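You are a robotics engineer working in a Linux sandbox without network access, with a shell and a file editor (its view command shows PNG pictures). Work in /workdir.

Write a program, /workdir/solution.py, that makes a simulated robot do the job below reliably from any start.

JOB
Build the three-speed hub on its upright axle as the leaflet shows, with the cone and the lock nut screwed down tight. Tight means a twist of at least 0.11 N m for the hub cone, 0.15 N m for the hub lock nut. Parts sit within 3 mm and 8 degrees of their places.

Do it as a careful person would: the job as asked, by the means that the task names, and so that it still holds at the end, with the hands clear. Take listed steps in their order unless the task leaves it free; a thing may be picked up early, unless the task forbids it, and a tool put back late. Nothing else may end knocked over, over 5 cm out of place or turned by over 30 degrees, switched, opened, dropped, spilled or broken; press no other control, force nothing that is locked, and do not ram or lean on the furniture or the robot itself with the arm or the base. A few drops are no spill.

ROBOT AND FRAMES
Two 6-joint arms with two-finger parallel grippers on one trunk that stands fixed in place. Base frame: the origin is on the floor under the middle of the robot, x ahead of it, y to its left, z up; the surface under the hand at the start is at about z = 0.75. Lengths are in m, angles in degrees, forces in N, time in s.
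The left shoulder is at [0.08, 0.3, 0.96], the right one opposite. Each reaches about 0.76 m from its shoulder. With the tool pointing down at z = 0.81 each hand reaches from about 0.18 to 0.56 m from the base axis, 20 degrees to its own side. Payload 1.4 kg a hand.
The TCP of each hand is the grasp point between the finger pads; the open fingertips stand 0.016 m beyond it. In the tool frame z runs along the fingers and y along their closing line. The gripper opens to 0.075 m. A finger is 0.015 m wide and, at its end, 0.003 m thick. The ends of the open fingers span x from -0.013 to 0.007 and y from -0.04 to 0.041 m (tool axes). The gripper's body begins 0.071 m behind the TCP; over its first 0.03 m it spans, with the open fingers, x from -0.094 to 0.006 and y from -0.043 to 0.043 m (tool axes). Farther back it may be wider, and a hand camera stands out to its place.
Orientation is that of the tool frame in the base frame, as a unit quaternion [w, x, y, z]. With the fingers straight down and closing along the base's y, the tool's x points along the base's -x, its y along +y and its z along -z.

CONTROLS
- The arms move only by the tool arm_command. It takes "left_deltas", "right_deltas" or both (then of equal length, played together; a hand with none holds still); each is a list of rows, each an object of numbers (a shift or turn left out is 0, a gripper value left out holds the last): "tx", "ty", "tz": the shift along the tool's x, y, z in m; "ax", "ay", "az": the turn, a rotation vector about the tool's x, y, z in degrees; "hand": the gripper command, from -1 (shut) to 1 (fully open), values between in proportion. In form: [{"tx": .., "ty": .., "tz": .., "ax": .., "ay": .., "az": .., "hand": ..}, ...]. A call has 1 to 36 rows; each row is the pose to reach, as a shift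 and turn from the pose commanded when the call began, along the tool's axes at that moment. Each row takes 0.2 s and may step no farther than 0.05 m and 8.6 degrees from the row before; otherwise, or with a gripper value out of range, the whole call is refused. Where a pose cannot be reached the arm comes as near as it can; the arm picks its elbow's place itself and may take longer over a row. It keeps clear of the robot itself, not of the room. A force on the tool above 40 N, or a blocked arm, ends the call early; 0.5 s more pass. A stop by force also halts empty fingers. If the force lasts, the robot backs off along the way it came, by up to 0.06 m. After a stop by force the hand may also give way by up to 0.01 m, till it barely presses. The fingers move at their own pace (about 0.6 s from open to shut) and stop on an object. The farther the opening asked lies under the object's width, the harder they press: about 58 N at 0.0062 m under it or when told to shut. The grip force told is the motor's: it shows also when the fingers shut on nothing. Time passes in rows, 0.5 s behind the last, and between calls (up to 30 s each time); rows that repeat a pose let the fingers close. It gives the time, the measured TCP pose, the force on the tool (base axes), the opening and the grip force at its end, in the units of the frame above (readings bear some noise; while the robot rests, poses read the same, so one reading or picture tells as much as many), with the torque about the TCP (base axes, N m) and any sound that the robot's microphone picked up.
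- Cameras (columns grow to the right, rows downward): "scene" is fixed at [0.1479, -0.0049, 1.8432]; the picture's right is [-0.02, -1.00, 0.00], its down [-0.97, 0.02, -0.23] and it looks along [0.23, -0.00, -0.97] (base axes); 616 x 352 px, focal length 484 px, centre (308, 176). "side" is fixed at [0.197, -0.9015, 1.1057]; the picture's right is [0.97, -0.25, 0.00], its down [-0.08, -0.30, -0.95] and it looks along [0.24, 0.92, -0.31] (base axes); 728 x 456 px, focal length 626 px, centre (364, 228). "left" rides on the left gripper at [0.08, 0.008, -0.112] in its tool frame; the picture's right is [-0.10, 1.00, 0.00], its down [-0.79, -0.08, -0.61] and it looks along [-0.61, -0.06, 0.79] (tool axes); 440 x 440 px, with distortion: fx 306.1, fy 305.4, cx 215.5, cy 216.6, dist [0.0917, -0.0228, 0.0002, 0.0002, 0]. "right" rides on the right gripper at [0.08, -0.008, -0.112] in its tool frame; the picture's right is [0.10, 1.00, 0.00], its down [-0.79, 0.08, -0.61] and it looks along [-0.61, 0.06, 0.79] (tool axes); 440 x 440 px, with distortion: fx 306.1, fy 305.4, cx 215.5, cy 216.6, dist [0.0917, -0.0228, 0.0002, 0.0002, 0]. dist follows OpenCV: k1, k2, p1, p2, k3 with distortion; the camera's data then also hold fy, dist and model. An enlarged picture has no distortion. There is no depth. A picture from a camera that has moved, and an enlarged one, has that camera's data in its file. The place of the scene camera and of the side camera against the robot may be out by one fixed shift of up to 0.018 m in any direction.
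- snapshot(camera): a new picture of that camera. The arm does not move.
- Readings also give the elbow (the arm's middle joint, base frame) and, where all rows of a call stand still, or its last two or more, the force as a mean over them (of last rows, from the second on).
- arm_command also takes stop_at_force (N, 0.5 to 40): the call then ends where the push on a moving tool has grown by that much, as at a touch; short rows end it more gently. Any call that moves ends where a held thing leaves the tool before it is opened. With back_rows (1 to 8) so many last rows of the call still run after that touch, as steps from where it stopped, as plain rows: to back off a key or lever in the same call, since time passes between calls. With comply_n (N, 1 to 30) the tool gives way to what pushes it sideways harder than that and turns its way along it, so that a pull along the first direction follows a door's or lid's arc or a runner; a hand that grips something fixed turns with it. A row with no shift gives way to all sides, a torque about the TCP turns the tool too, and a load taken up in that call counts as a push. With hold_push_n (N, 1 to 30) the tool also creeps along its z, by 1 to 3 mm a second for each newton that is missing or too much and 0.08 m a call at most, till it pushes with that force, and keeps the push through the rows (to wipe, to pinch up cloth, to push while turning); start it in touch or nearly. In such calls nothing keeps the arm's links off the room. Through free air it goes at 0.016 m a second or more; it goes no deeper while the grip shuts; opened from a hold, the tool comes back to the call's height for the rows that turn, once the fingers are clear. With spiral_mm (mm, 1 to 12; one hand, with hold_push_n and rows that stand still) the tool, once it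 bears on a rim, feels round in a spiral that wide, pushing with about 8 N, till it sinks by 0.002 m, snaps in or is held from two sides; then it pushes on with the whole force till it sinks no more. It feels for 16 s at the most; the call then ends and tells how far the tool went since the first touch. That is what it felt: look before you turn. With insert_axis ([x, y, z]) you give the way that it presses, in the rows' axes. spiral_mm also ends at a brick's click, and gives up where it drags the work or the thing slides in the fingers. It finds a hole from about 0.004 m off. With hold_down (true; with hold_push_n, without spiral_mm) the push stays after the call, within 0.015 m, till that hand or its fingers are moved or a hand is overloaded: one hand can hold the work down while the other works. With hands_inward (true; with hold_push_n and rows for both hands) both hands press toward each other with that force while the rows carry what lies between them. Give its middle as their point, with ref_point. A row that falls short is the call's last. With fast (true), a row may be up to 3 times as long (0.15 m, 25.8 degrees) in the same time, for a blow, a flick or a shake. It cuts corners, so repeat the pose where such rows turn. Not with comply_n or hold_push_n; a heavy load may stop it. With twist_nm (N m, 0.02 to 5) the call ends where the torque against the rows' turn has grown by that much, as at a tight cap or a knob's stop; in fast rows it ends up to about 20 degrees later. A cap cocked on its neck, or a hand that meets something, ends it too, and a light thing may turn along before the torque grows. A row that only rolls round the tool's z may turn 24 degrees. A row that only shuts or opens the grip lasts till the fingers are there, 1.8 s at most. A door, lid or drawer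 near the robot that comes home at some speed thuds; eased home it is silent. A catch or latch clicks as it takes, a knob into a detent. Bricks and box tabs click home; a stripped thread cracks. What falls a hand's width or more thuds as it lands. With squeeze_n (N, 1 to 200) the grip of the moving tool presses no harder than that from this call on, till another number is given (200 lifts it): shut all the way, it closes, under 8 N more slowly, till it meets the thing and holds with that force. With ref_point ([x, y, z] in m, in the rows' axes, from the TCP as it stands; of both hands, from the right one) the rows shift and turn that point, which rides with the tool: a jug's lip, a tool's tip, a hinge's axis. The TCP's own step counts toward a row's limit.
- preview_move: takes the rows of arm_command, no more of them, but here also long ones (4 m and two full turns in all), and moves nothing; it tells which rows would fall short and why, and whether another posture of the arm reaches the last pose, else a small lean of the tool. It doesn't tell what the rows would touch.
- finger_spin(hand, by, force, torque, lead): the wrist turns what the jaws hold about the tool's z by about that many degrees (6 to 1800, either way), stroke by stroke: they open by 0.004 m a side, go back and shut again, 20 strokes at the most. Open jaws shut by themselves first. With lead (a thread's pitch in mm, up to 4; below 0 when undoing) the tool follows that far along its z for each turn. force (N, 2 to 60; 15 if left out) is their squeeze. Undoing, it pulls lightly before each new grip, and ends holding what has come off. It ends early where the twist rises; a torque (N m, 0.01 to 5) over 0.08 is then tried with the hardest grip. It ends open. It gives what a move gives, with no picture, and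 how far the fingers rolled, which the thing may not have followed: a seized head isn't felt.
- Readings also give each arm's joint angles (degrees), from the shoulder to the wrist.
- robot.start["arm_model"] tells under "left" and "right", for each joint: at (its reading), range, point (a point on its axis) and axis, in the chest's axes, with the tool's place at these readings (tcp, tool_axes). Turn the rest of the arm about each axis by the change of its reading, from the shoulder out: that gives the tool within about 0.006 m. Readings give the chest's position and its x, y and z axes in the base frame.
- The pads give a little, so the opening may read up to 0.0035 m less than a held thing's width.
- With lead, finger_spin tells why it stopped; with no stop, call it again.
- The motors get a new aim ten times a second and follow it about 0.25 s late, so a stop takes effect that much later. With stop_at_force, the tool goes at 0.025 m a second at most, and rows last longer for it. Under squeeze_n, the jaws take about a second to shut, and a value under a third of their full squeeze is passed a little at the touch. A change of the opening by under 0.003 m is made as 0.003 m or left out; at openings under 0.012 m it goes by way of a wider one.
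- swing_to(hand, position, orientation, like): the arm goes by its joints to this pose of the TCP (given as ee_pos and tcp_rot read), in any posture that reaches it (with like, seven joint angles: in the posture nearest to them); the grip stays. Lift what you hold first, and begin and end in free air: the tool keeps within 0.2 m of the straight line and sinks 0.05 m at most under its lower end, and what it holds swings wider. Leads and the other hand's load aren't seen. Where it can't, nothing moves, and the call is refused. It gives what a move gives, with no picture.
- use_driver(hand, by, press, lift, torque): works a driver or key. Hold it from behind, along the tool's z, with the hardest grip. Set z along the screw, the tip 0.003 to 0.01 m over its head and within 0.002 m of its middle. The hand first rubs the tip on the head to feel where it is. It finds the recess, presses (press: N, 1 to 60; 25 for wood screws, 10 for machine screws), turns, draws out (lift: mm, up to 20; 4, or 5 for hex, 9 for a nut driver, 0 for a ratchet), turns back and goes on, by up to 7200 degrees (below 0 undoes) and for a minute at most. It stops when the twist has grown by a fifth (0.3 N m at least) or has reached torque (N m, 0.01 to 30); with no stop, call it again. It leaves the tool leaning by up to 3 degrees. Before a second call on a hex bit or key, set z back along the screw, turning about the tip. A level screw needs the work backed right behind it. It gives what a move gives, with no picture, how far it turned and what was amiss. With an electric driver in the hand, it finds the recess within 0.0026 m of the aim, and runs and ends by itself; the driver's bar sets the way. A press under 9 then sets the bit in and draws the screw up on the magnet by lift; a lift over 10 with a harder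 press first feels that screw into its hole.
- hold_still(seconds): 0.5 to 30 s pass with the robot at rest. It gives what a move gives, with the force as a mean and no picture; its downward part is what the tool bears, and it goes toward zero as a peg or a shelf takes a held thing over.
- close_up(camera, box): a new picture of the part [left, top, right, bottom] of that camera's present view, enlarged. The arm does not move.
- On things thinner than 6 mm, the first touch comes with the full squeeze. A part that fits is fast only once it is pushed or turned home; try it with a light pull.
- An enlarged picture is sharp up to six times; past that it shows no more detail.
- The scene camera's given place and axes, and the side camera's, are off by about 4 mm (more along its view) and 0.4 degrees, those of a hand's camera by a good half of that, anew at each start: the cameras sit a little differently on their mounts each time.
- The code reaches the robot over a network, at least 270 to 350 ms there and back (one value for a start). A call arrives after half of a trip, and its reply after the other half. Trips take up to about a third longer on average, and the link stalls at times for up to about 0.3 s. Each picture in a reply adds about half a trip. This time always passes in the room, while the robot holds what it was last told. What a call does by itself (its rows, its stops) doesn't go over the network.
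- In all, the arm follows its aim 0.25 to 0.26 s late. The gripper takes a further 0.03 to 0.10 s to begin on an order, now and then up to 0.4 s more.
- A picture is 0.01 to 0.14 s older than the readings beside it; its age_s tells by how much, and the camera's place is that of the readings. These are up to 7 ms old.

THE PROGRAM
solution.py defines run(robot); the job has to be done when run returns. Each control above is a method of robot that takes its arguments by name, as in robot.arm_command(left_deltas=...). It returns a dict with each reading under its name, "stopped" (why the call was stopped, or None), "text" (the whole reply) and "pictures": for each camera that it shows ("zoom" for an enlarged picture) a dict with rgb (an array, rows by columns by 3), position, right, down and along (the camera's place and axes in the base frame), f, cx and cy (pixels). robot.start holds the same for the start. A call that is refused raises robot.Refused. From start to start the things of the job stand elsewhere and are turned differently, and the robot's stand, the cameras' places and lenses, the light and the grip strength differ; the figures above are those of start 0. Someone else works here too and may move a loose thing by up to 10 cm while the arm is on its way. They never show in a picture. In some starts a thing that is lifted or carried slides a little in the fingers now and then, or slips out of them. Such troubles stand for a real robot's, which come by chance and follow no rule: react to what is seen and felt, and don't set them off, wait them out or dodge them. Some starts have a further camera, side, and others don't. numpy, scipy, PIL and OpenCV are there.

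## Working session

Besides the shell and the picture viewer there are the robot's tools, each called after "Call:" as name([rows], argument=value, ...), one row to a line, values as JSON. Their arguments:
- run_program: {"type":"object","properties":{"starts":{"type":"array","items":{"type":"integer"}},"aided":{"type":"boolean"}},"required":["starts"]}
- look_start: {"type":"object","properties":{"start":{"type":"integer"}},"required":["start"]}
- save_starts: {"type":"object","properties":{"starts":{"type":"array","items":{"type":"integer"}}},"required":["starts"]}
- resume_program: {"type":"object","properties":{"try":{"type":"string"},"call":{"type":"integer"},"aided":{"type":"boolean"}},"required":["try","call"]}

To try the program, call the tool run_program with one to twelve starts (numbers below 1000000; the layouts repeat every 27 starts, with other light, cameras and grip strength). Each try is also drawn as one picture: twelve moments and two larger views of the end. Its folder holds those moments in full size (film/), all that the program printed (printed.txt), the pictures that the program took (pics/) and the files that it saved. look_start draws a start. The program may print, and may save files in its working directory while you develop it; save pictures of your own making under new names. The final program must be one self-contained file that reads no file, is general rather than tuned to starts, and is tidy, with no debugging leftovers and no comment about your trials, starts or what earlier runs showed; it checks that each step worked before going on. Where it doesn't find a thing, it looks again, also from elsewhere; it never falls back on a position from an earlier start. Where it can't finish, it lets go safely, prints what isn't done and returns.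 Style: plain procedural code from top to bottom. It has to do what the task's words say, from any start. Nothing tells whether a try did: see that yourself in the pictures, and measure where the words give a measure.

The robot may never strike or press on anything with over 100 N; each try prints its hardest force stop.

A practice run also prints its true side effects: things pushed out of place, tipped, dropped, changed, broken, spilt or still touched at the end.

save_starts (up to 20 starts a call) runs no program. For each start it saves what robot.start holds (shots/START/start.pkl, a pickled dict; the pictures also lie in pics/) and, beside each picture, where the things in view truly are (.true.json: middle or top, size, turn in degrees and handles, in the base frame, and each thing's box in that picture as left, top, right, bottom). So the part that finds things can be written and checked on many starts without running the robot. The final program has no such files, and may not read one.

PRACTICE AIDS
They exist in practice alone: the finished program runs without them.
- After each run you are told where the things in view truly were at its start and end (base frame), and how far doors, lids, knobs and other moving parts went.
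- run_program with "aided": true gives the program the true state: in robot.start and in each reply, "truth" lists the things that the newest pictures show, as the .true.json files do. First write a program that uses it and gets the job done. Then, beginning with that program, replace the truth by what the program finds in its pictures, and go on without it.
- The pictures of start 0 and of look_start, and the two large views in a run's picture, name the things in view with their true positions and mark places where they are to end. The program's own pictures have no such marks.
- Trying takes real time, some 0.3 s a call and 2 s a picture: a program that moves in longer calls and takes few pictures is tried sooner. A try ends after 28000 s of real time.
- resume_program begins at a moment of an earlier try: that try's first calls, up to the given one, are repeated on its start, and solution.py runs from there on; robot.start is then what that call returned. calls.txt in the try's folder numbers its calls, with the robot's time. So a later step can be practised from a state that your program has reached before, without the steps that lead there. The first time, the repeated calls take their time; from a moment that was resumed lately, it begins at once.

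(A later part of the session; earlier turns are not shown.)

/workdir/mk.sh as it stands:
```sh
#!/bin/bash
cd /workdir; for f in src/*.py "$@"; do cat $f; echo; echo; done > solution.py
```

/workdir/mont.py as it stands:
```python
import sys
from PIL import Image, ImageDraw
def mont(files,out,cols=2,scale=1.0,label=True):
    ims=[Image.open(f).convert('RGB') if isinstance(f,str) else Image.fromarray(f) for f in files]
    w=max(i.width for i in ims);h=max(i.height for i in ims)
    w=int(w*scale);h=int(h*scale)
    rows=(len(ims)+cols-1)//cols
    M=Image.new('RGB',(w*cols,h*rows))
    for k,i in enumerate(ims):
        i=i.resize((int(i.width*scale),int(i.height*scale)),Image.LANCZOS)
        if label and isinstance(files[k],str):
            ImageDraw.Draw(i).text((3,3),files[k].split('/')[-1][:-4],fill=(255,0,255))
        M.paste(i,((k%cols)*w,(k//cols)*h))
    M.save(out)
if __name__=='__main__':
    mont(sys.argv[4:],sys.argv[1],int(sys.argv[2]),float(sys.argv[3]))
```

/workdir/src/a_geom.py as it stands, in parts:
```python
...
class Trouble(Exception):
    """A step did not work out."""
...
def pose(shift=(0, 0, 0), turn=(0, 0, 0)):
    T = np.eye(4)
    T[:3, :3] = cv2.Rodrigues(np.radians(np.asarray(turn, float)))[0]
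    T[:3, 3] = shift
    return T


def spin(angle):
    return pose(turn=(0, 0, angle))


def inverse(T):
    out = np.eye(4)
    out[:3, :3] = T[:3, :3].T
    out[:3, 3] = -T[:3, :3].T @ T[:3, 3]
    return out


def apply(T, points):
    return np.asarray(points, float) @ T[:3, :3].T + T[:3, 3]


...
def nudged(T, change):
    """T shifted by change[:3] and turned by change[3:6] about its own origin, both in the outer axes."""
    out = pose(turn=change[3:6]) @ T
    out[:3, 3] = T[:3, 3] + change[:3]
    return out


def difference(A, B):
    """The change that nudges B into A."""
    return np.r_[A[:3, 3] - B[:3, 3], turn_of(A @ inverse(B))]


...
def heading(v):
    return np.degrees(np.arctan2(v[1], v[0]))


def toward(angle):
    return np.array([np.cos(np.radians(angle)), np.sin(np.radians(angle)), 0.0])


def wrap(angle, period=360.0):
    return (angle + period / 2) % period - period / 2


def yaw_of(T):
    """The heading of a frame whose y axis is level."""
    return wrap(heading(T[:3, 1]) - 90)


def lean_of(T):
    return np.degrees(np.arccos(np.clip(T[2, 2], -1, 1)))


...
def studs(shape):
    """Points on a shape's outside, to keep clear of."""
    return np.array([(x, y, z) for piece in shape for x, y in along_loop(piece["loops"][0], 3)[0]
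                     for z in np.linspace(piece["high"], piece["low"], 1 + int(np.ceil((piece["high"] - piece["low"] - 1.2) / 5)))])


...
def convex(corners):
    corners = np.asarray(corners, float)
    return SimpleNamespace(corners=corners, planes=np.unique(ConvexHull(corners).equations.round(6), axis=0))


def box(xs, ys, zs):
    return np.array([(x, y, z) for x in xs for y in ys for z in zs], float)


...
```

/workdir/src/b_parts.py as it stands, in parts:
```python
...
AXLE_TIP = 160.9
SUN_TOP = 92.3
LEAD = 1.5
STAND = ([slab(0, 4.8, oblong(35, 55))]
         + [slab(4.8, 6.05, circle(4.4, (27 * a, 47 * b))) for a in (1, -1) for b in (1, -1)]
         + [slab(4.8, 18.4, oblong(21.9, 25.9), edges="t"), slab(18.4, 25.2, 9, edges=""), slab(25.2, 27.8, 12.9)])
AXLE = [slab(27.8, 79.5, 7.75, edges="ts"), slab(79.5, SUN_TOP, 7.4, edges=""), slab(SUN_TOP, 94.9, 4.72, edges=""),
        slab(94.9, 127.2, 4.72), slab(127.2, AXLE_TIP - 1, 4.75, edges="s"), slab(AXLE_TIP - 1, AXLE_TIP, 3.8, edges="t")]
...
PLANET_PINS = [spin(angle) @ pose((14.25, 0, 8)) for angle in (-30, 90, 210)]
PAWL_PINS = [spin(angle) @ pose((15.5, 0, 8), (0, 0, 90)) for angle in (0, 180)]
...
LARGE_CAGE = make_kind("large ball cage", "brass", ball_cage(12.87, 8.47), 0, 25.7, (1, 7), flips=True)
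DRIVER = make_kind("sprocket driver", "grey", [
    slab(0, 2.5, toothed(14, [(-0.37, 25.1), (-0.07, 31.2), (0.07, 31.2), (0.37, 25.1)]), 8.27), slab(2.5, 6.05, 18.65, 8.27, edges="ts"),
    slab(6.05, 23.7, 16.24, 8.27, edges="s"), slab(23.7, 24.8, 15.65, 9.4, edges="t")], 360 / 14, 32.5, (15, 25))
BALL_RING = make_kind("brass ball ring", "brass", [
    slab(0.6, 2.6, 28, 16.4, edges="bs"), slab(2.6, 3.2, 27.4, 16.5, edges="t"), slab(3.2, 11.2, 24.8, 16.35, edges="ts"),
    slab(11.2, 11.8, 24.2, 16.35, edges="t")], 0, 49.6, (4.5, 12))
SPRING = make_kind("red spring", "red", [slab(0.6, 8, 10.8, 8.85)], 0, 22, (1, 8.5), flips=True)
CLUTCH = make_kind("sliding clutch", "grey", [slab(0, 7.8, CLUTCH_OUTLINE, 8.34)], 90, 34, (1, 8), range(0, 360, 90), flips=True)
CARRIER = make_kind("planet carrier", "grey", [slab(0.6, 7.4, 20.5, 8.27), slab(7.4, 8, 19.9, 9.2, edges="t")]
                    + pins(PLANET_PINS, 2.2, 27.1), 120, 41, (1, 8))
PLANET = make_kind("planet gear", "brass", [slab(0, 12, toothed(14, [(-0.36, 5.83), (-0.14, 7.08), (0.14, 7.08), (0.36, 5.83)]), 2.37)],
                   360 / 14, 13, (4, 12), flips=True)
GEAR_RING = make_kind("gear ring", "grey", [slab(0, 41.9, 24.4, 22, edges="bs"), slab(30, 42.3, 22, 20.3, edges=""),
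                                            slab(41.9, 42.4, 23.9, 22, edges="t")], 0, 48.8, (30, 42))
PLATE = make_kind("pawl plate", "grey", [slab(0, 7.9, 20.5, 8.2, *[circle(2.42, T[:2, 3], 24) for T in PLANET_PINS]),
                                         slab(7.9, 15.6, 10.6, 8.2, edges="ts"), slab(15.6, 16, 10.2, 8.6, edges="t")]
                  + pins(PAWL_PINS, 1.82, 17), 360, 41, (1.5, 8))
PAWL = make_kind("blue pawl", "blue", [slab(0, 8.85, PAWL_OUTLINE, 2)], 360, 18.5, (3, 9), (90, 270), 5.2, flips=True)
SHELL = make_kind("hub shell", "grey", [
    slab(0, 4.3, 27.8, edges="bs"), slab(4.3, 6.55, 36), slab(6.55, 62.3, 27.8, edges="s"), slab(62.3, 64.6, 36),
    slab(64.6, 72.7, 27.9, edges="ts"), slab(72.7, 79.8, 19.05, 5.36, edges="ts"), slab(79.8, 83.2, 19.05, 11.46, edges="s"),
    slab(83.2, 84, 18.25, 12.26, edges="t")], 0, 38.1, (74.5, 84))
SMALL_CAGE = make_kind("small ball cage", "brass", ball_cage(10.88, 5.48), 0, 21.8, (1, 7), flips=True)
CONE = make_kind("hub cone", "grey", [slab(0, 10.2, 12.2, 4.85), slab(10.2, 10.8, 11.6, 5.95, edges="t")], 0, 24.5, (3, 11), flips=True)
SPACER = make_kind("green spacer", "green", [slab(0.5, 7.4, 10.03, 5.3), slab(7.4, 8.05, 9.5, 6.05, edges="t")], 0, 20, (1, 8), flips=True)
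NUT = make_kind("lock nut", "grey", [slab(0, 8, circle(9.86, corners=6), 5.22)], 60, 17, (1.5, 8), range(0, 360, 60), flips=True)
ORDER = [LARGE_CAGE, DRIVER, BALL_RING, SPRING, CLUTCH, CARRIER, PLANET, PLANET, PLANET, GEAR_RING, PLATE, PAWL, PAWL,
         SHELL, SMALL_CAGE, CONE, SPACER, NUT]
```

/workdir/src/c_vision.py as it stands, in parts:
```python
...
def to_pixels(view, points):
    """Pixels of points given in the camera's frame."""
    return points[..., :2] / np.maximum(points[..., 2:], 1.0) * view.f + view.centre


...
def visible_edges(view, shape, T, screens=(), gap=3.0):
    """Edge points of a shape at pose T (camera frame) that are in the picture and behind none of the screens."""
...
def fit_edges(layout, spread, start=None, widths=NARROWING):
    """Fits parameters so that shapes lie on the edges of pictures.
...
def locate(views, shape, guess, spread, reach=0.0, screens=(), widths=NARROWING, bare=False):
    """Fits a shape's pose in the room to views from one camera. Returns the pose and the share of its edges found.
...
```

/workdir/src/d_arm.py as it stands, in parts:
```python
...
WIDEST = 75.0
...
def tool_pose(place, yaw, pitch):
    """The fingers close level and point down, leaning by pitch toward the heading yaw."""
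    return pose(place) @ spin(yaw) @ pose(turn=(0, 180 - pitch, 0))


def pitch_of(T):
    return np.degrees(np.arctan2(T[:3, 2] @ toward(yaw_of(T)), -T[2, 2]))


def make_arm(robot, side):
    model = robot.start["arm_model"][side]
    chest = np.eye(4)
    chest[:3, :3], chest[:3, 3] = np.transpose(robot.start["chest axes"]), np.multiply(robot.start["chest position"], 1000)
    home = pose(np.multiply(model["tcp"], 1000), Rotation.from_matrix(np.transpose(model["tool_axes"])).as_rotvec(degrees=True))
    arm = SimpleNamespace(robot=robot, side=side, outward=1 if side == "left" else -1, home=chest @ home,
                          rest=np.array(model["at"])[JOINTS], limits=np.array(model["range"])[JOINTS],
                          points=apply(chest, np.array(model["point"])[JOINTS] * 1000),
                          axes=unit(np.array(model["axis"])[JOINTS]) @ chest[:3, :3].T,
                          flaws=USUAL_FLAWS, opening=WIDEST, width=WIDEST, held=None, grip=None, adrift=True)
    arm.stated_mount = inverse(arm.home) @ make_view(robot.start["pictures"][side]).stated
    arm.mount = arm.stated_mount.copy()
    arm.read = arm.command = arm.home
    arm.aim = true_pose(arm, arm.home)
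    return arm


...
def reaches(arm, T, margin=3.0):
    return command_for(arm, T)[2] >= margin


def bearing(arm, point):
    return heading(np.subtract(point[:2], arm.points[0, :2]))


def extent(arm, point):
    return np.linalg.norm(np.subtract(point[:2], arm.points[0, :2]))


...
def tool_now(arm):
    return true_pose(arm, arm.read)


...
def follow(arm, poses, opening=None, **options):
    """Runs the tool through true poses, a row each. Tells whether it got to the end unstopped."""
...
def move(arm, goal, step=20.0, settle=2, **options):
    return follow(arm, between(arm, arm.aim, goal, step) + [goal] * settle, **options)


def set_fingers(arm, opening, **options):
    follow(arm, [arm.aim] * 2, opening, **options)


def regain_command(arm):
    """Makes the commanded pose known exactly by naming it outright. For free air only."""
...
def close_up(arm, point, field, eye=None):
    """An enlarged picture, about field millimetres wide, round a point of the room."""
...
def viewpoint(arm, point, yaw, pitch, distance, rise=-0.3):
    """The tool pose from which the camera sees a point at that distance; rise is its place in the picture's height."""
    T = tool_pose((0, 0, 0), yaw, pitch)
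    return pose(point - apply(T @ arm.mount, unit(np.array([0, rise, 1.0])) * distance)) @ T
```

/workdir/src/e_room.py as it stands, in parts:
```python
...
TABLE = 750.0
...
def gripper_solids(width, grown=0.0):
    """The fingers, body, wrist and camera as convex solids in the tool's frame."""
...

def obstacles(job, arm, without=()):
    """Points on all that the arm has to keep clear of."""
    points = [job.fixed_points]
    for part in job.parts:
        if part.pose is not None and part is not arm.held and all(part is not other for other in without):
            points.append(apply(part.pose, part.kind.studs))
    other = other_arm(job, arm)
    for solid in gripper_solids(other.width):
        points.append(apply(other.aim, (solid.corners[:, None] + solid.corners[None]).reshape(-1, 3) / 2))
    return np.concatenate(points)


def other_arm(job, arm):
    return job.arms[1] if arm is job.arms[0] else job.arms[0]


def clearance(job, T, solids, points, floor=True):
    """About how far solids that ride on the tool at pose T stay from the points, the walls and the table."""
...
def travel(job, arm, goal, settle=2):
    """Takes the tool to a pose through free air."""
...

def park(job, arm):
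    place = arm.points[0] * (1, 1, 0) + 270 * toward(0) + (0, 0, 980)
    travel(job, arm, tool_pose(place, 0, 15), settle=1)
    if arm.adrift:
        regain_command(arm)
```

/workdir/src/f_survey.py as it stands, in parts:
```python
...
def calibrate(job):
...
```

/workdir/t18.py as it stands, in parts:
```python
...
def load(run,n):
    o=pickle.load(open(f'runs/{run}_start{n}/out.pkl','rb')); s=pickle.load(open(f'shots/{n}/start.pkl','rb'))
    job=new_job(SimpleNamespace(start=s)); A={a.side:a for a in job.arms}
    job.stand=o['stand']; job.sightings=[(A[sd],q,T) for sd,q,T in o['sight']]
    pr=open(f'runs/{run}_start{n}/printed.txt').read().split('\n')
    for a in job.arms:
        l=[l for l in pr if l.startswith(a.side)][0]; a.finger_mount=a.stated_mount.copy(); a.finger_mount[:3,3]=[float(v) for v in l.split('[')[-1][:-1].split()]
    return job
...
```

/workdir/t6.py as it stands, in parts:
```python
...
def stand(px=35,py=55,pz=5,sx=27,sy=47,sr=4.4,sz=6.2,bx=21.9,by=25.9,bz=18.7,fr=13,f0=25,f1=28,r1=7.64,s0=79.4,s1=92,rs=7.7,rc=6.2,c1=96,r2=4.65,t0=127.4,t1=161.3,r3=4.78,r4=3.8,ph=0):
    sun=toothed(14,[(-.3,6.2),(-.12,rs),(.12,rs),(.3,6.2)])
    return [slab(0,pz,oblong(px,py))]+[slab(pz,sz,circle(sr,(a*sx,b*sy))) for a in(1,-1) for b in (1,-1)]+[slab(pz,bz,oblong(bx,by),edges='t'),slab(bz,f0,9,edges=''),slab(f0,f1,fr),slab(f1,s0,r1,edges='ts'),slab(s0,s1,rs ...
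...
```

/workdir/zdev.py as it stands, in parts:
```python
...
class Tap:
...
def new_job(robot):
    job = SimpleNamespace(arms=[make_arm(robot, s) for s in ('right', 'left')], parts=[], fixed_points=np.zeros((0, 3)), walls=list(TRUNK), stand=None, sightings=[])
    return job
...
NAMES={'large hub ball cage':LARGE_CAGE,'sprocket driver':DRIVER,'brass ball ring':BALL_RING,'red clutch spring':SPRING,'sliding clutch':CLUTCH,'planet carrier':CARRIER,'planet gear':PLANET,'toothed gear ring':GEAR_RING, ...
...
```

```bash
cd /workdir && python - <<'E'
p='/workdir/src/e_room.py'; s=open(p).read()
a=s.index("def obstacles"); b=s.index("def other_arm")
s=s[:a]+'''def obstacles(job, arm, without=None, other_at=None):
    """Points on all that the arm has to keep clear of."""
    points = [job.fixed_points]
    points += [apply(part.pose, part.kind.studs) for part in job.parts if part.pose is not None and part is not arm.held and part is not without]
    other = other_arm(job, arm)
    for solid in gripper_solids(other.width):
        halfway = (solid.corners[:, None] + solid.corners[None])[np.triu_indices(len(solid.corners))] / 2
        points.append(apply(other.aim if other_at is None else other_at, halfway))
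    return np.concatenate(points)


'''+s[b:]
a=s.index("def park")
s=s[:a]+'''def parking_pose(arm):
    return tool_pose(arm.points[0] * (1, 1, 0) + (270, 0, 980), 0, 15)


def park(job, arm):
    if np.abs(difference(arm.aim, parking_pose(arm))).max() > 3:
        travel(job, arm, parking_pose(arm), settle=1)
    if arm.adrift:
        regain_command(arm)
'''
open(p,'w').write(s)
p='/workdir/src/d_arm.py'; s=open(p).read()
s=s.replace("grip=None, adrift=True)","grip=None, adrift=True,\n                          bias=np.eye(4), post=None)")
s=s.replace('''def spin(''','''def spin(''')
open(p,'w').write(s)
p='/workdir/src/a_geom.py'; s=open(p).read()
s=s.replace('''def inverse(T):''','''def raised(T, height):
    return pose((0, 0, height)) @ T


def inverse(T):''')
open(p,'w').write(s)
E
cat > src/h_handle.py <<'E'
# ---------------------------------------------------------------- choosing how to hold a part

FINGER_GAP = 4.0
PITCHES = (0, 10, 20, 25, 30, 35, 40, 45, 50)
# The heights of a part's underside at which it has to be lined up on its way down, and last the height of its seat.
HEIGHTS = {LARGE_CAGE.name: (AXLE_TIP, SUN_TOP, 27.8), DRIVER.name: (AXLE_TIP, SUN_TOP, 31), BALL_RING.name: (AXLE_TIP, 56, 37),
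           SPRING.name: (AXLE_TIP, SUN_TOP, 56), CLUTCH.name: (AXLE_TIP, SUN_TOP, 64), CARRIER.name: (AXLE_TIP, SUN_TOP, 72),
           PLANET.name: (99, 80), GEAR_RING.name: (AXLE_TIP, 92, 49), PLATE.name: (AXLE_TIP, 99, 92), PAWL.name: (109, 100),
           SHELL.name: (AXLE_TIP, 100, 40), SMALL_CAGE.name: (AXLE_TIP, 120), CONE.name: (AXLE_TIP, 127),
           SPACER.name: (AXLE_TIP, 138), NUT.name: (AXLE_TIP, 146)}


def hold_of(kind, grip, pitch):
    """The tool's pose in a part's frame: the pads' lowest corner at the foot of the band, the part amid the pads."""
    low, high = kind.band
    slope, height = np.tan(np.radians(max(pitch, 1))), min(5, (high - low) / 2 + 1)
    front = min(height / slope, 13 * np.cos(np.radians(pitch)) + (height - 13 * np.sin(np.radians(pitch))) * np.tan(np.radians(30 - pitch)))
    T = tool_pose((0, 0, 0), grip, pitch)
    return pose((kind.middle, 0, low) - toward(grip) * (front - height * slope) / 2 - apply(T, (6, 0, 15))) @ T


def line_of_sight(arm):
    eye = arm.stated_mount[:3, 3]
    return convex(np.r_[box(*[(-3, 3)] * 3) + eye, box(*[(-5, 5)] * 3) + 0.3 * eye + (0, 0, 6)])


def best_grips(job, arm, part, at, pitch, grips):
    """The grips by which the arm can take a part that lies at a pose, the most natural first, with their costs."""
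    points = obstacles(job, arm, part, parking_pose(other_arm(job, arm)))
    solids = gripper_solids(part.kind.width + 2 * FINGER_GAP) + (line_of_sight(arm),)
    turns = {grip: abs(wrap(heading(at[:, 0]) + grip - bearing(arm, at[:3, 3]))) for grip in grips}
    found = []
    for grip in sorted((grip for grip in grips if turns[grip] < 115), key=turns.get):
        T = at @ hold_of(part.kind, grip, pitch)
        if all(reaches(arm, raised(T, height)) for height in (0, 40)):
            gap = min(clearance(job, raised(T, height), solids, points, floor=False) for height in (0, 15, 40))
            if gap > 2.5:
                found.append((turns[grip] / 40 + max(0, 10 - gap) / 3, grip))
    return sorted(found)


def seat_for(job, kind, yaw, grip, height):
    """A part's pose at a height over its seat, when the hand holds it by grip and heads along yaw."""
    offset = {PLANET.name: PLANET_PINS[0], PAWL.name: PAWL_PINS[0]}.get(kind.name, np.eye(4))
    return pose(job.stand[:3, 3] + (0, 0, height)) @ spin(yaw) @ pose((-np.hypot(*offset[:2, 3]), 0, 0), (0, 0, -grip))


def best_berths(job, arm, kind, pitch):
    """The headings along which the arm can bring a part to its seat, the best watched first, with their costs."""
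    watcher, heights = other_arm(job, arm), HEIGHTS[kind.name]
    points, solids = obstacles(job, arm, None, watcher.post), gripper_solids(kind.width + 2 * FINGER_GAP)
    natural, found = bearing(arm, job.stand[:3, 3]), []
    for yaw in natural + np.arange(-50, 51, 10):
        poses = [seat_for(job, kind, yaw, 90, z) @ hold_of(kind, 90, pitch) for z in (heights[0] + 12, max(heights[-2] - 7, heights[-1]))]
        if all(reaches(arm, T) for T in poses) and min(clearance(job, T, solids, points) for T in poses) > (-3 if kind in (PLANET, PAWL, PLATE) else 1):
            found.append((abs(abs(yaw - yaw_of(watcher.post)) - 52) / 12 + abs(yaw - natural) / 40, yaw))
    return sorted(found)


def choose_way(job, part, at, berths):
    """The cheapest way to take a part from a pose straight to its seat, or None."""
    kind, ways = part.kind, []
    liked = 42 if HEIGHTS[kind.name][-1] < 45 and kind is not SHELL else 30
    for arm in job.arms:
        for pitch in sorted(PITCHES, key=lambda pitch: abs(pitch - liked)):
            if (arm.side, pitch) not in berths:
                berths[arm.side, pitch] = best_berths(job, arm, kind, pitch)
            least = abs(pitch - liked) / 8 + extent(arm, at[:3, 3]) / 400
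            if not berths[arm.side, pitch] or any(way.cost < least + berths[arm.side, pitch][0][0] for way in ways):
                continue
            for grip_cost, grip in best_grips(job, arm, part, at, pitch, [90] if kind is PAWL else kind.grips):
                for berth_cost, yaw in berths[arm.side, pitch]:
                    if kind is not PLATE or abs(wrap(yaw - grip - heading(fitted(job, CARRIER)[0].pose[:, 0]), 120)) <= 5:
                        ways.append(SimpleNamespace(cost=least + grip_cost + berth_cost, arm=arm, pitch=pitch, grip=grip, yaw=yaw))
    return min(ways, key=lambda way: way.cost, default=None)


def fitted(job, kind):
    return [part for part in job.parts if part.kind is kind and part.fitted]


# ---------------------------------------------------------------- taking a part

def screens_near(job, point, *without):
    """The things round a point that may hide it, as (shape, pose)."""
    things = [(part.kind.shape, part.pose) for part in job.parts
              if part.pose is not None and all(part is not other for other in without + tuple(arm.held for arm in job.arms))]
    return [(shape, T) for shape, T in things + [(STAND + AXLE, job.stand)] if np.linalg.norm(T[:2, 3] - point[:2]) < 130]


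def look_at_part(job, arm, part, reach):
    """Measures a lying part afresh with the arm's camera. Tells whether it is there."""
    kind = part.kind
    middle = apply(part.pose, (kind.middle, 0, kind.height / 2))
    view = close_up(arm, middle, np.hypot(2 * kind.radius, kind.height) + 2 * reach + 8)
    spread = (reach, reach, 1, 0.3, 0.3, 5 if kind.period else 0.01)
    seen, found = locate([view], kind.shape, part.pose, spread, reach, screens_near(job, middle, part))
    note("look", arm, view, kind, seen, found, difference(seen, part.pose))
    if found > 0.38:
        part.pose = pose(seen[:3, 3], (0, 0, heading(seen[:, 0])))
    return found > 0.38


def look_in_hand(job, arm, spread):
    """Measures how the held part sits in the fingers. Tells whether it is there."""
    kind, tool = arm.held.kind, tool_now(arm)
    middle = apply(tool @ arm.grip, (kind.middle, 0, kind.height / 2))
    view = close_up(arm, middle, np.hypot(2 * kind.radius, kind.height) + 14)
    spread = np.array([1, 1, 1, 2, 2, 2 if kind.period else 0.01]) * spread
    seen, found = locate([view], kind.shape, view.tool @ arm.grip, spread, 2 * spread[0])
    note("hand", arm, view, kind, seen, found, difference(seen, view.tool @ arm.grip))
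    if found > 0.35:
        arm.grip = inverse(view.tool) @ seen
    return found > 0.35


def steer(arm, correction, settle=3):
    """Moves the tool by a rigid correction of where it stands; half of its present lag is taken to last."""
    return move(arm, correction @ nudged(arm.aim, difference(tool_now(arm), arm.aim) / 2), settle=settle)


def take(job, arm, part, grip, pitch):
    """Picks a part up."""
    kind, hold = part.kind, hold_of(part.kind, grip, pitch)
    above = kind.height - kind.band[0] + 12
    set_fingers(arm, kind.width + 2 * FINGER_GAP, squeeze_n=200)
    travel(job, arm, raised(part.pose @ hold, above))
    if not look_at_part(job, arm, part, 7):
        part.pose = None
        raise Trouble(f"the {kind.name} is not where it lay")
    move(arm, raised(part.pose @ hold, above - 4))
    if not move(arm, raised(part.pose @ hold, 1), step=7, settle=3):
        raise Trouble(f"the fingers met something on their way to the {kind.name}")
    for _ in range(4):
        if not look_at_part(job, arm, part, 3):
            raise Trouble(f"the {kind.name} is not between the fingers")
        error = difference(part.pose @ hold, tool_now(arm))
        note("grasp error", error)
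        if np.hypot(*error[:2]) < 1.0 and abs(error[2]) < 0.9:
            break
        steer(arm, part.pose @ hold @ inverse(tool_now(arm)))
    set_fingers(arm, 0)
    note("width", arm.width, arm.reply[arm.side + "_grasp_force"])
    if not -4.5 < arm.width - kind.width < 2.5:
        raise Trouble(f"the fingers missed the {kind.name}")
    arm.held, arm.grip = part, inverse(tool_now(arm)) @ part.pose
    arm.grip[1, 3] = inverse(hold)[1, 3]
    if not move(arm, raised(arm.aim, 20), step=8) or not look_in_hand(job, arm, 1.5):
        raise Trouble(f"the {kind.name} did not come up in the fingers")


def let_go(job, arm):
    """Opens the fingers a little and lifts them off the part."""
    part = arm.held
    part.pose, arm.held = arm.bias @ tool_now(arm) @ arm.grip, None
    set_fingers(arm, part.kind.width + 2 * FINGER_GAP)
    move(arm, raised(arm.aim, part.kind.height - part.kind.band[0] + 8), step=8, settle=0)


# ---------------------------------------------------------------- lining a part up, with the other hand's camera watching

def find_post(job, arm):
    """The pose from which the arm watches the axle without being in the way."""
    target, points = apply(job.stand, (0, 0, 100)), np.r_[job.fixed_points, apply(job.stand, SHELL.studs)]
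    options = [(abs(turn) / 12 + abs(pitch - 32) / 10 + abs(distance - 400) / 35, bearing(arm, target) + turn, pitch, distance)
               for turn in range(-30, 31, 6) for pitch in (26, 32, 38, 44) for distance in (350, 375, 400, 430)]
    for _, yaw, pitch, distance in sorted(options):
        T = viewpoint(arm, target, yaw, pitch, distance, np.tan(np.radians(52.5 - pitch - 34)))
        if reaches(arm, T, 5) and clearance(job, T, gripper_solids(WIDEST), points) > 15:
            return T
    raise Trouble(f"the {arm.side} arm has no place to watch from")


def watch(job, arm):
    """Takes the arm to its post and ties its camera to the stand."""
    if np.abs(difference(arm.aim, arm.post)).max() < 1 and arm.opening == WIDEST:
        return
    travel(job, arm, arm.post, settle=3)
    set_fingers(arm, WIDEST)
    view, worker = close_up(arm, apply(job.stand, (0, 0, 60)), 220), other_arm(job, arm)
    screens = screens_near(job, job.stand[:3, 3])[:-1] + [(gripper_solids(worker.width, 0.8), tool_now(worker))]
    seen, found = locate([view], STAND + AXLE, job.stand, (2, 2, 2, 0.2, 0.2, 0.2), 4, screens, (1.5, 0.7, 0.4))
    note("anchor", arm, view, SimpleNamespace(shape=STAND + AXLE, name="stand"), seen, found, difference(seen, job.stand))
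    arm.bias = job.stand @ inverse(seen) if found > 0.4 else np.eye(4)


def measure(job, arm, base=None):
    """Sees the held part and what it goes onto (the axle, or the part base) with both cameras. Returns its pose."""
    watcher, kind = other_arm(job, arm), arm.held.kind
    focus = apply(tool_now(arm) @ arm.grip, (kind.middle, 0, kind.height / 2 - 6))
    field = max(2 * kind.radius + 18, kind.height + 32, 0 if base is None else 56)
    own, other = close_up(arm, focus, field), close_up(watcher, focus, field + 20)
    screens = screens_near(job, focus, base)[:-1]

    def unpack(x):
        tool = pose(x[6:9]) @ arm.bias @ own.tool
        return tool, nudged(tool @ arm.grip, x[:6]), job.stand if base is None else nudged(base.pose, x[12:])

    def layout(x):
        tool, held, target = unpack(x)
        entries = []
        for view, eye in ((own, tool @ arm.mount), (other, pose(x[9:12]) @ watcher.bias @ other.eye)):
            back = inverse(eye)
            shapes = [(kind.shape, back @ held), (AXLE, back @ job.stand)] + ([] if base is None else [(base.kind.shape, back @ target)])
            covers = [(shape, back @ T) for shape, T in screens] + [view.hand] + ([] if view is own else [(own.hand[0], back @ tool)])
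            entries += [(view, shape, T, covers + shapes[:k] + shapes[k + 1:]) for k, (shape, T) in enumerate(shapes)]
        return entries

    spread = np.r_[0.6, 0.6, 0.6, 1.5, 1.5, 1.5 if kind.period else 0.01, 1, 1, 1, 0.4, 0.4, 0.4, [] if base is None else (0.5, 0.5, 0.3, 0.3, 0.3, 2)]
    x, _, found = fit_edges(layout, spread)
    tool, held, target = unpack(x)
    note("measure", layout(x), x, np.array(found))
    if found[0] < 0.3:
        raise Trouble(f"the {kind.name} is not seen in the fingers")
    arm.bias, arm.grip = tool @ inverse(own.tool), inverse(tool) @ held
    if base is not None:
        base.pose = target
    return held


def line_up(job, arm, height, tolerance, base=None, offset=None):
    """Brings the held part upright over its seat, its underside at a height. offset is the seat in the frame of base."""
    for tries in range(9):
        held = measure(job, arm, base)
        seat = job.stand if base is None else base.pose @ offset
        yaw = heading((seat if arm.held.kind in (PLATE, PAWL) else held)[:, 0])
        goal = pose((*seat[:2, 3], TABLE + height), (0, 0, yaw))
        error = difference(goal, held)
        note("line up", error)
        if np.hypot(*error[:2]) < tolerance * (1 + tries / 8) and abs(error[2]) < 1.5 and np.abs(error[3:]).max() < 1.2 * (1 + tries / 8):
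            return
        steer(arm, inverse(arm.bias) @ goal @ inverse(held) @ arm.bias)
    raise Trouble(f"the {arm.held.kind.name} can't be lined up")


def held_height(arm):
    return (arm.bias @ tool_now(arm) @ arm.grip)[2, 3] - TABLE


def lower(arm, height, step):
    """Lowers the held part to a height. Returns by how much it stays above it."""
    went = move(arm, raised(arm.aim, height - ((arm.bias @ arm.aim @ arm.grip)[2, 3] - TABLE)), step=step, settle=3)
    note("lower", height, went, held_height(arm) - height, arm.reply[arm.side + "_force"])
    return held_height(arm) - height


def deepest(job, arm, start, seat):
    """How low the held part can be brought before the hand meets the axle or the hub."""
    points, solids = obstacles(job, arm), gripper_solids(arm.held.kind.width + FINGER_GAP)
    tool = arm.bias @ tool_now(arm)
    tool = raised(tool, TABLE - (tool @ arm.grip)[2, 3])
    least = min(2.0, clearance(job, raised(tool, start), solids, points) - 0.5)
    while start > seat and clearance(job, raised(tool, start - 1), solids, points) > least:
        start -= 1
    return max(start, seat)
E
cat >> zdev.py <<'E'
NOTE=dict(n=0,robot=None)
def overlay(view,items,s=1,cols=((255,0,255),(0,255,255),(255,255,0),(0,255,0))):
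    im=(255*(view.rgb/255.)**0.8).astype(np.uint8)
    for k,(shape,T,scr) in enumerate(items):
        p,d=visible_edges(view,shape,T,scr)
        for u in to_pixels(view,apply(T,p)).round().astype(int): im[u[1],u[0]]=cols[k%4]
    return im
def note(tag,*a):
    r=NOTE['robot']; n=r.n if r else 0
    if tag in('look','hand','anchor'):
        arm,view,kind,seen,found,d=a
        cv2.imwrite(f'n{n:04d}_{tag}.jpg',overlay(view,[(kind.shape,inverse(view.eye)@seen,[view.hand])])[...,::-1]); a=(arm.side,kind.name,round(found,2),d)
    if tag=='measure':
        E,x,f=a; h=len(E)//2
        cv2.imwrite(f'n{n:04d}_{tag}.jpg',np.hstack([overlay(e[0][0],[q[1:] for q in e]) for e in (E[:h],E[h:])])[...,::-1]); a=(x.round(1),f)
    print(n,round(r.t) if r else 0,tag,*[round(v,2) if isinstance(v,float) else v for v in a],flush=True)
def checkpoint(job,name):
    r=job.arms[0].robot; kinds=[p.kind for p in job.parts]
    for a in job.arms: a.robot=None; a.reply={k:v for k,v in a.reply.items() if k!='pictures'}
    for p in job.parts: p.kind=p.kind.name
    pickle.dump((job,r.n,{k:v for k,v in r.start.items()}),open(f'cp_{name}.pkl','wb'))
    for a in job.arms: a.robot=r
    for p,k in zip(job.parts,kinds): p.kind=k
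    print('CHECKPOINT',name,'call',r.n,'t',r.t,flush=True)
def restore(robot,path):
    job,robot.n,robot.start=pickle.load(open(path,'rb'))
    for a in job.arms: a.robot=robot
    for p in job.parts: p.kind=[k for k in ORDER if k.name==p.kind][0]
    return job
E
cat > x3.py <<'E'
def truth_parts(job):
    T=pickle.load(open('/workdir/tmp/truth0.pkl','rb')); off=job.stand[:2,3]-(395.7,-54.5)
    for t in T:
        k=NAMES[t['name']]; P=pose((*np.multiply(t['centre'][:2],1000)+off,750),(0,0,t['yaw']+{PAWL.name:97,NUT.name:-20,DRIVER.name:-12.4,PLANET.name:8.7}.get(k.name,0)))@pose((-k.middle,0,0))
        P=pose({NUT.name:(-1,-4.7,0),CONE.name:(-7,-.5,0)}.get(k.name,(0,0,0)))@P
        job.parts.append(SimpleNamespace(kind=k,pose=P,fitted=False))
    job.walls+=[convex(box((0,1200),(job.stand[1,3]+480,1200),(0,2000))),convex(np.r_[box((578,),(-130,200),(750,)),box((713,),(-130,200),(1015,)),box((900,),(-130,200),(750,))])]
def see_seat(job,w,part,seat):
    k=part.kind; G=pose((*(part.pose if k in(PLANET,PAWL) else job.stand)[:2,3],TABLE+seat),(0,0,heading(part.pose[:,0])))
    v=close_up(w,apply(G,(0,0,k.height/2+5)),max(90,k.height+50)); v.eye=w.bias@v.eye
    scr=screens_near(job,G[:3,3],part)+[(gripper_solids(other_arm(job,w).width,.8),tool_now(other_arm(job,w)))]
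    c=[locate([v],k.shape,G@spin(y),(.5,.5,10,1,1,5 if k.period else .01),10,scr) for y in (np.arange(-12,13,6) if k.period else [0])]
    S,f=max(c,key=lambda c:c[1]); note('look',w,v,k,S,f,np.r_[S[:3,3]-job.stand[:3,3],lean_of(S)]); part.pose=S
def simple(job,kind):
    part=[p for p in job.parts if p.kind is kind and not p.fitted][0]
    way=choose_way(job,part,part.pose,{}); arm=way.arm; w=other_arm(job,arm); H=HEIGHTS[kind.name]
    print('WAY',kind.name,arm.side,way.pitch,way.grip,round(way.yaw),round(way.cost,1))
    watch(job,w) if np.linalg.norm(part.pose[:2,3]-w.post[:2,3])>230 else park(job,w)
    take(job,arm,part,way.grip,way.pitch); watch(job,w); arm.bias=np.eye(4)
    travel(job,arm,seat_for(job,kind,way.yaw,way.grip,H[0]+8)@inverse(arm.grip))
    return part,way,arm,w,H
def plain(job,kind):
    part,way,arm,w,H=simple(job,kind)
    for g in H[:-1]:
        if g!=H[0]: lower(arm,g+4,8)
        line_up(job,arm,g+3.5,0.4 if g==H[-2] else 1.0)
        lower(arm,g-5,2)
    lower(arm,deepest(job,arm,H[-2]-5,H[-1]+1),4)
    let_go(job,arm); part.pose=raised(part.pose,TABLE+H[-1]-part.pose[2,3]); part.fitted=True
    park(job,arm); see_seat(job,w,part,H[-1])
def run(robot):
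    cv2.setNumThreads(1)
    robot=Tap(robot); NOTE['robot']=robot; job=new_job(robot); t0=time.time()
    try:
        calibrate(job); truth_parts(job)
        for a in job.arms: a.post=find_post(job,a); print(a.post[:3,3],yaw_of(a.post),pitch_of(a.post))
        checkpoint(job,'cal')
        for k in ORDER[:6]:
            plain(job,k); checkpoint(job,k.name.split()[-1])
    except Exception: traceback.print_exc()
    print('calls',robot.n,'wall',round(time.time()-t0),'in calls',round(robot.wall),'cpu',round(time.process_time()))
E
cat > t26.py <<'E'
from dev import *
exec(open('zdev.py').read()); exec(open('x3.py').read())
s=pickle.load(open('shots/0/start.pkl','rb')); job=new_job(SimpleNamespace(start=s)); job.stand=pose((395.7,-54.5,750)); job.fixed_points=apply(job.stand,studs(STAND+AXLE)); truth_parts(job)
for a in job.arms: a.post=find_post(job,a); print(a.post[:3,3],yaw_of(a.post),pitch_of(a.post))
for k in ORDER:
    part=[p for p in job.parts if p.kind is k and not p.fitted][0]; t=time.time()
    way=choose_way(job,part,part.pose,{})
    print(k.name,way and (way.arm.side,way.pitch,way.grip,round(way.yaw),round(way.cost,1)),round(time.time()-t,1))
    part.fitted=True; part.pose=seat_for(job,k,0 if k not in(PLANET,PAWL) else 120*len(fitted(job,k))+36,90,HEIGHTS[k.name][-1])
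E
python t26.py
```

```text
[ 235.1  -182.63 1019.16] 36.17829267379824 32.0
[ 261.86  100.29 1020.05] -46.560264240825575 32.0
large ball cage ('right', 40, 320, 6, np.float64(2.4)) 1.6
sprocket driver ('left', 40, 200, -17, np.float64(3.2)) 1.7
brass ball ring ('left', 40, 300, -17, np.float64(2.4)) 1.6
red spring ('left', 30, 170, -17, np.float64(2.1)) 1.6
sliding clutch ('left', 30, 270, -17, np.float64(2.8)) 1.3
planet carrier ('left', 30, 210, -17, np.float64(3.5)) 3.5
planet gear ('left', 30, 250, -17, np.float64(1.8)) 2.0
planet gear ('left', 30, 250, -17, np.float64(2.5)) 3.3
planet gear ('left', 30, 250, -17, np.float64(2.1)) 1.8
gear ring ('left', 40, 300, -17, np.float64(4.2)) 2.3
pawl plate ('left', 30, 160, -47, np.float64(5.6)) 5.6
blue pawl ('right', 30, 90, 6, np.float64(2.8)) 1.8
blue pawl None 2.0
hub shell ('right', 30, 120, 6, np.float64(1.9)) 1.1
small ball cage ('right', 30, 270, 6, np.float64(1.7)) 2.2
hub cone ('right', 30, 30, 6, np.float64(2.2)) 2.1
green spacer ('right', 30, 260, 6, np.float64(1.8)) 2.0
lock nut ('right', 30, 60, 6, np.float64(2.0)) 2.0
```

```bash
cd /workdir && sed -i 's|- 52) / 12 + abs(yaw - natural) / 40|- 55) / 20 + abs(yaw - natural) / 40|' src/h_handle.py && cat >> src/h_handle.py <<'E'


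# ---------------------------------------------------------------- turning things about the axle

def about_axle(job, arm, angle, rise=0.0):
    """The aimed pose, turned about the axle and raised."""
    axle = pose((inverse(arm.bias) @ job.stand)[:3, 3])
    return axle @ pose((0, 0, rise), (0, 0, angle)) @ inverse(axle) @ arm.aim


def swing(job, arm, angle, rise=0.0, step=6.5, settle=1, **options):
    count = int(np.ceil(abs(angle) / step)) or 1
    poses = [about_axle(job, arm, angle * share, rise * share) for share in np.arange(1, count + 1) / count]
    return follow(arm, poses + poses[-1:] * settle, **options)


def swing_room(job, arm, sense, most=75):
    """How far the hand can swing about the axle in one sense (1 or -1)."""
    points, solids = obstacles(job, arm), gripper_solids(arm.width + 2 * FINGER_GAP)
    least, angle = min(8, clearance(job, arm.aim, solids, points) - 1), 0
    while angle < most and reaches(arm, T := about_axle(job, arm, sense * (angle + 3)), 5) and clearance(job, T, solids, points) > least:
        angle += 3
    return angle
E
cat >> x3.py <<'E'
def rd(arm): r=arm.reply; return np.r_[r[arm.side+'_force']], np.r_[r[arm.side+'_ft_torque']], round(arm.width,1), difference(tool_now(arm),arm.aim)
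def thread(job,kind):
    part,way,arm,w,H=simple(job,kind)
    line_up(job,arm,AXLE_TIP+3.5,0.35); checkpoint(job,'tip')
    lower(arm,AXLE_TIP-5,1.5); print(np.r_[measure(job,arm)[:3,3]-job.stand[:3,3]],*rd(arm))
    a,b=swing_room(job,arm,1),swing_room(job,arm,-1); print('room',a,b)
    b=min(b,30)
    swing(job,arm,a); print(*rd(arm))
    for k in range(8):
        swing(job,arm,-(a+b),-(a+b)/360*LEAD); print('turned',*rd(arm))
        set_fingers(arm,kind.width+8); swing(job,arm,a+b,step=8); 
        part.pose=pose(job.stand[:3,3]+(0,0,held_height(arm))); arm.held=None; see_seat(job,w,part,part.pose[2,3]-TABLE); arm.held=part
        set_fingers(arm,0); print('shut',*rd(arm))
    let_go(job,arm); park(job,arm); see_seat(job,w,part,AXLE_TIP-5)
def run(robot):
    cv2.setNumThreads(1)
    robot=Tap(robot); NOTE['robot']=robot; job=new_job(robot); t0=time.time()
    try:
        calibrate(job); truth_parts(job)
        for a in job.arms: a.post=find_post(job,a); print(a.post[:3,3],yaw_of(a.post),pitch_of(a.post))
        checkpoint(job,'cal')
        if os.getcwd().endswith('27'): thread(job,CONE)
        else:
          for k in ORDER[:6]:
            plain(job,k); checkpoint(job,k.name.split()[-1])
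    except Exception: traceback.print_exc()
    print('calls',robot.n,'wall',round(time.time()-t0),'in calls',round(robot.wall),'cpu',round(time.process_time()))
E
./mk.sh zdev.py x3.py
```

```text
(no output)
```

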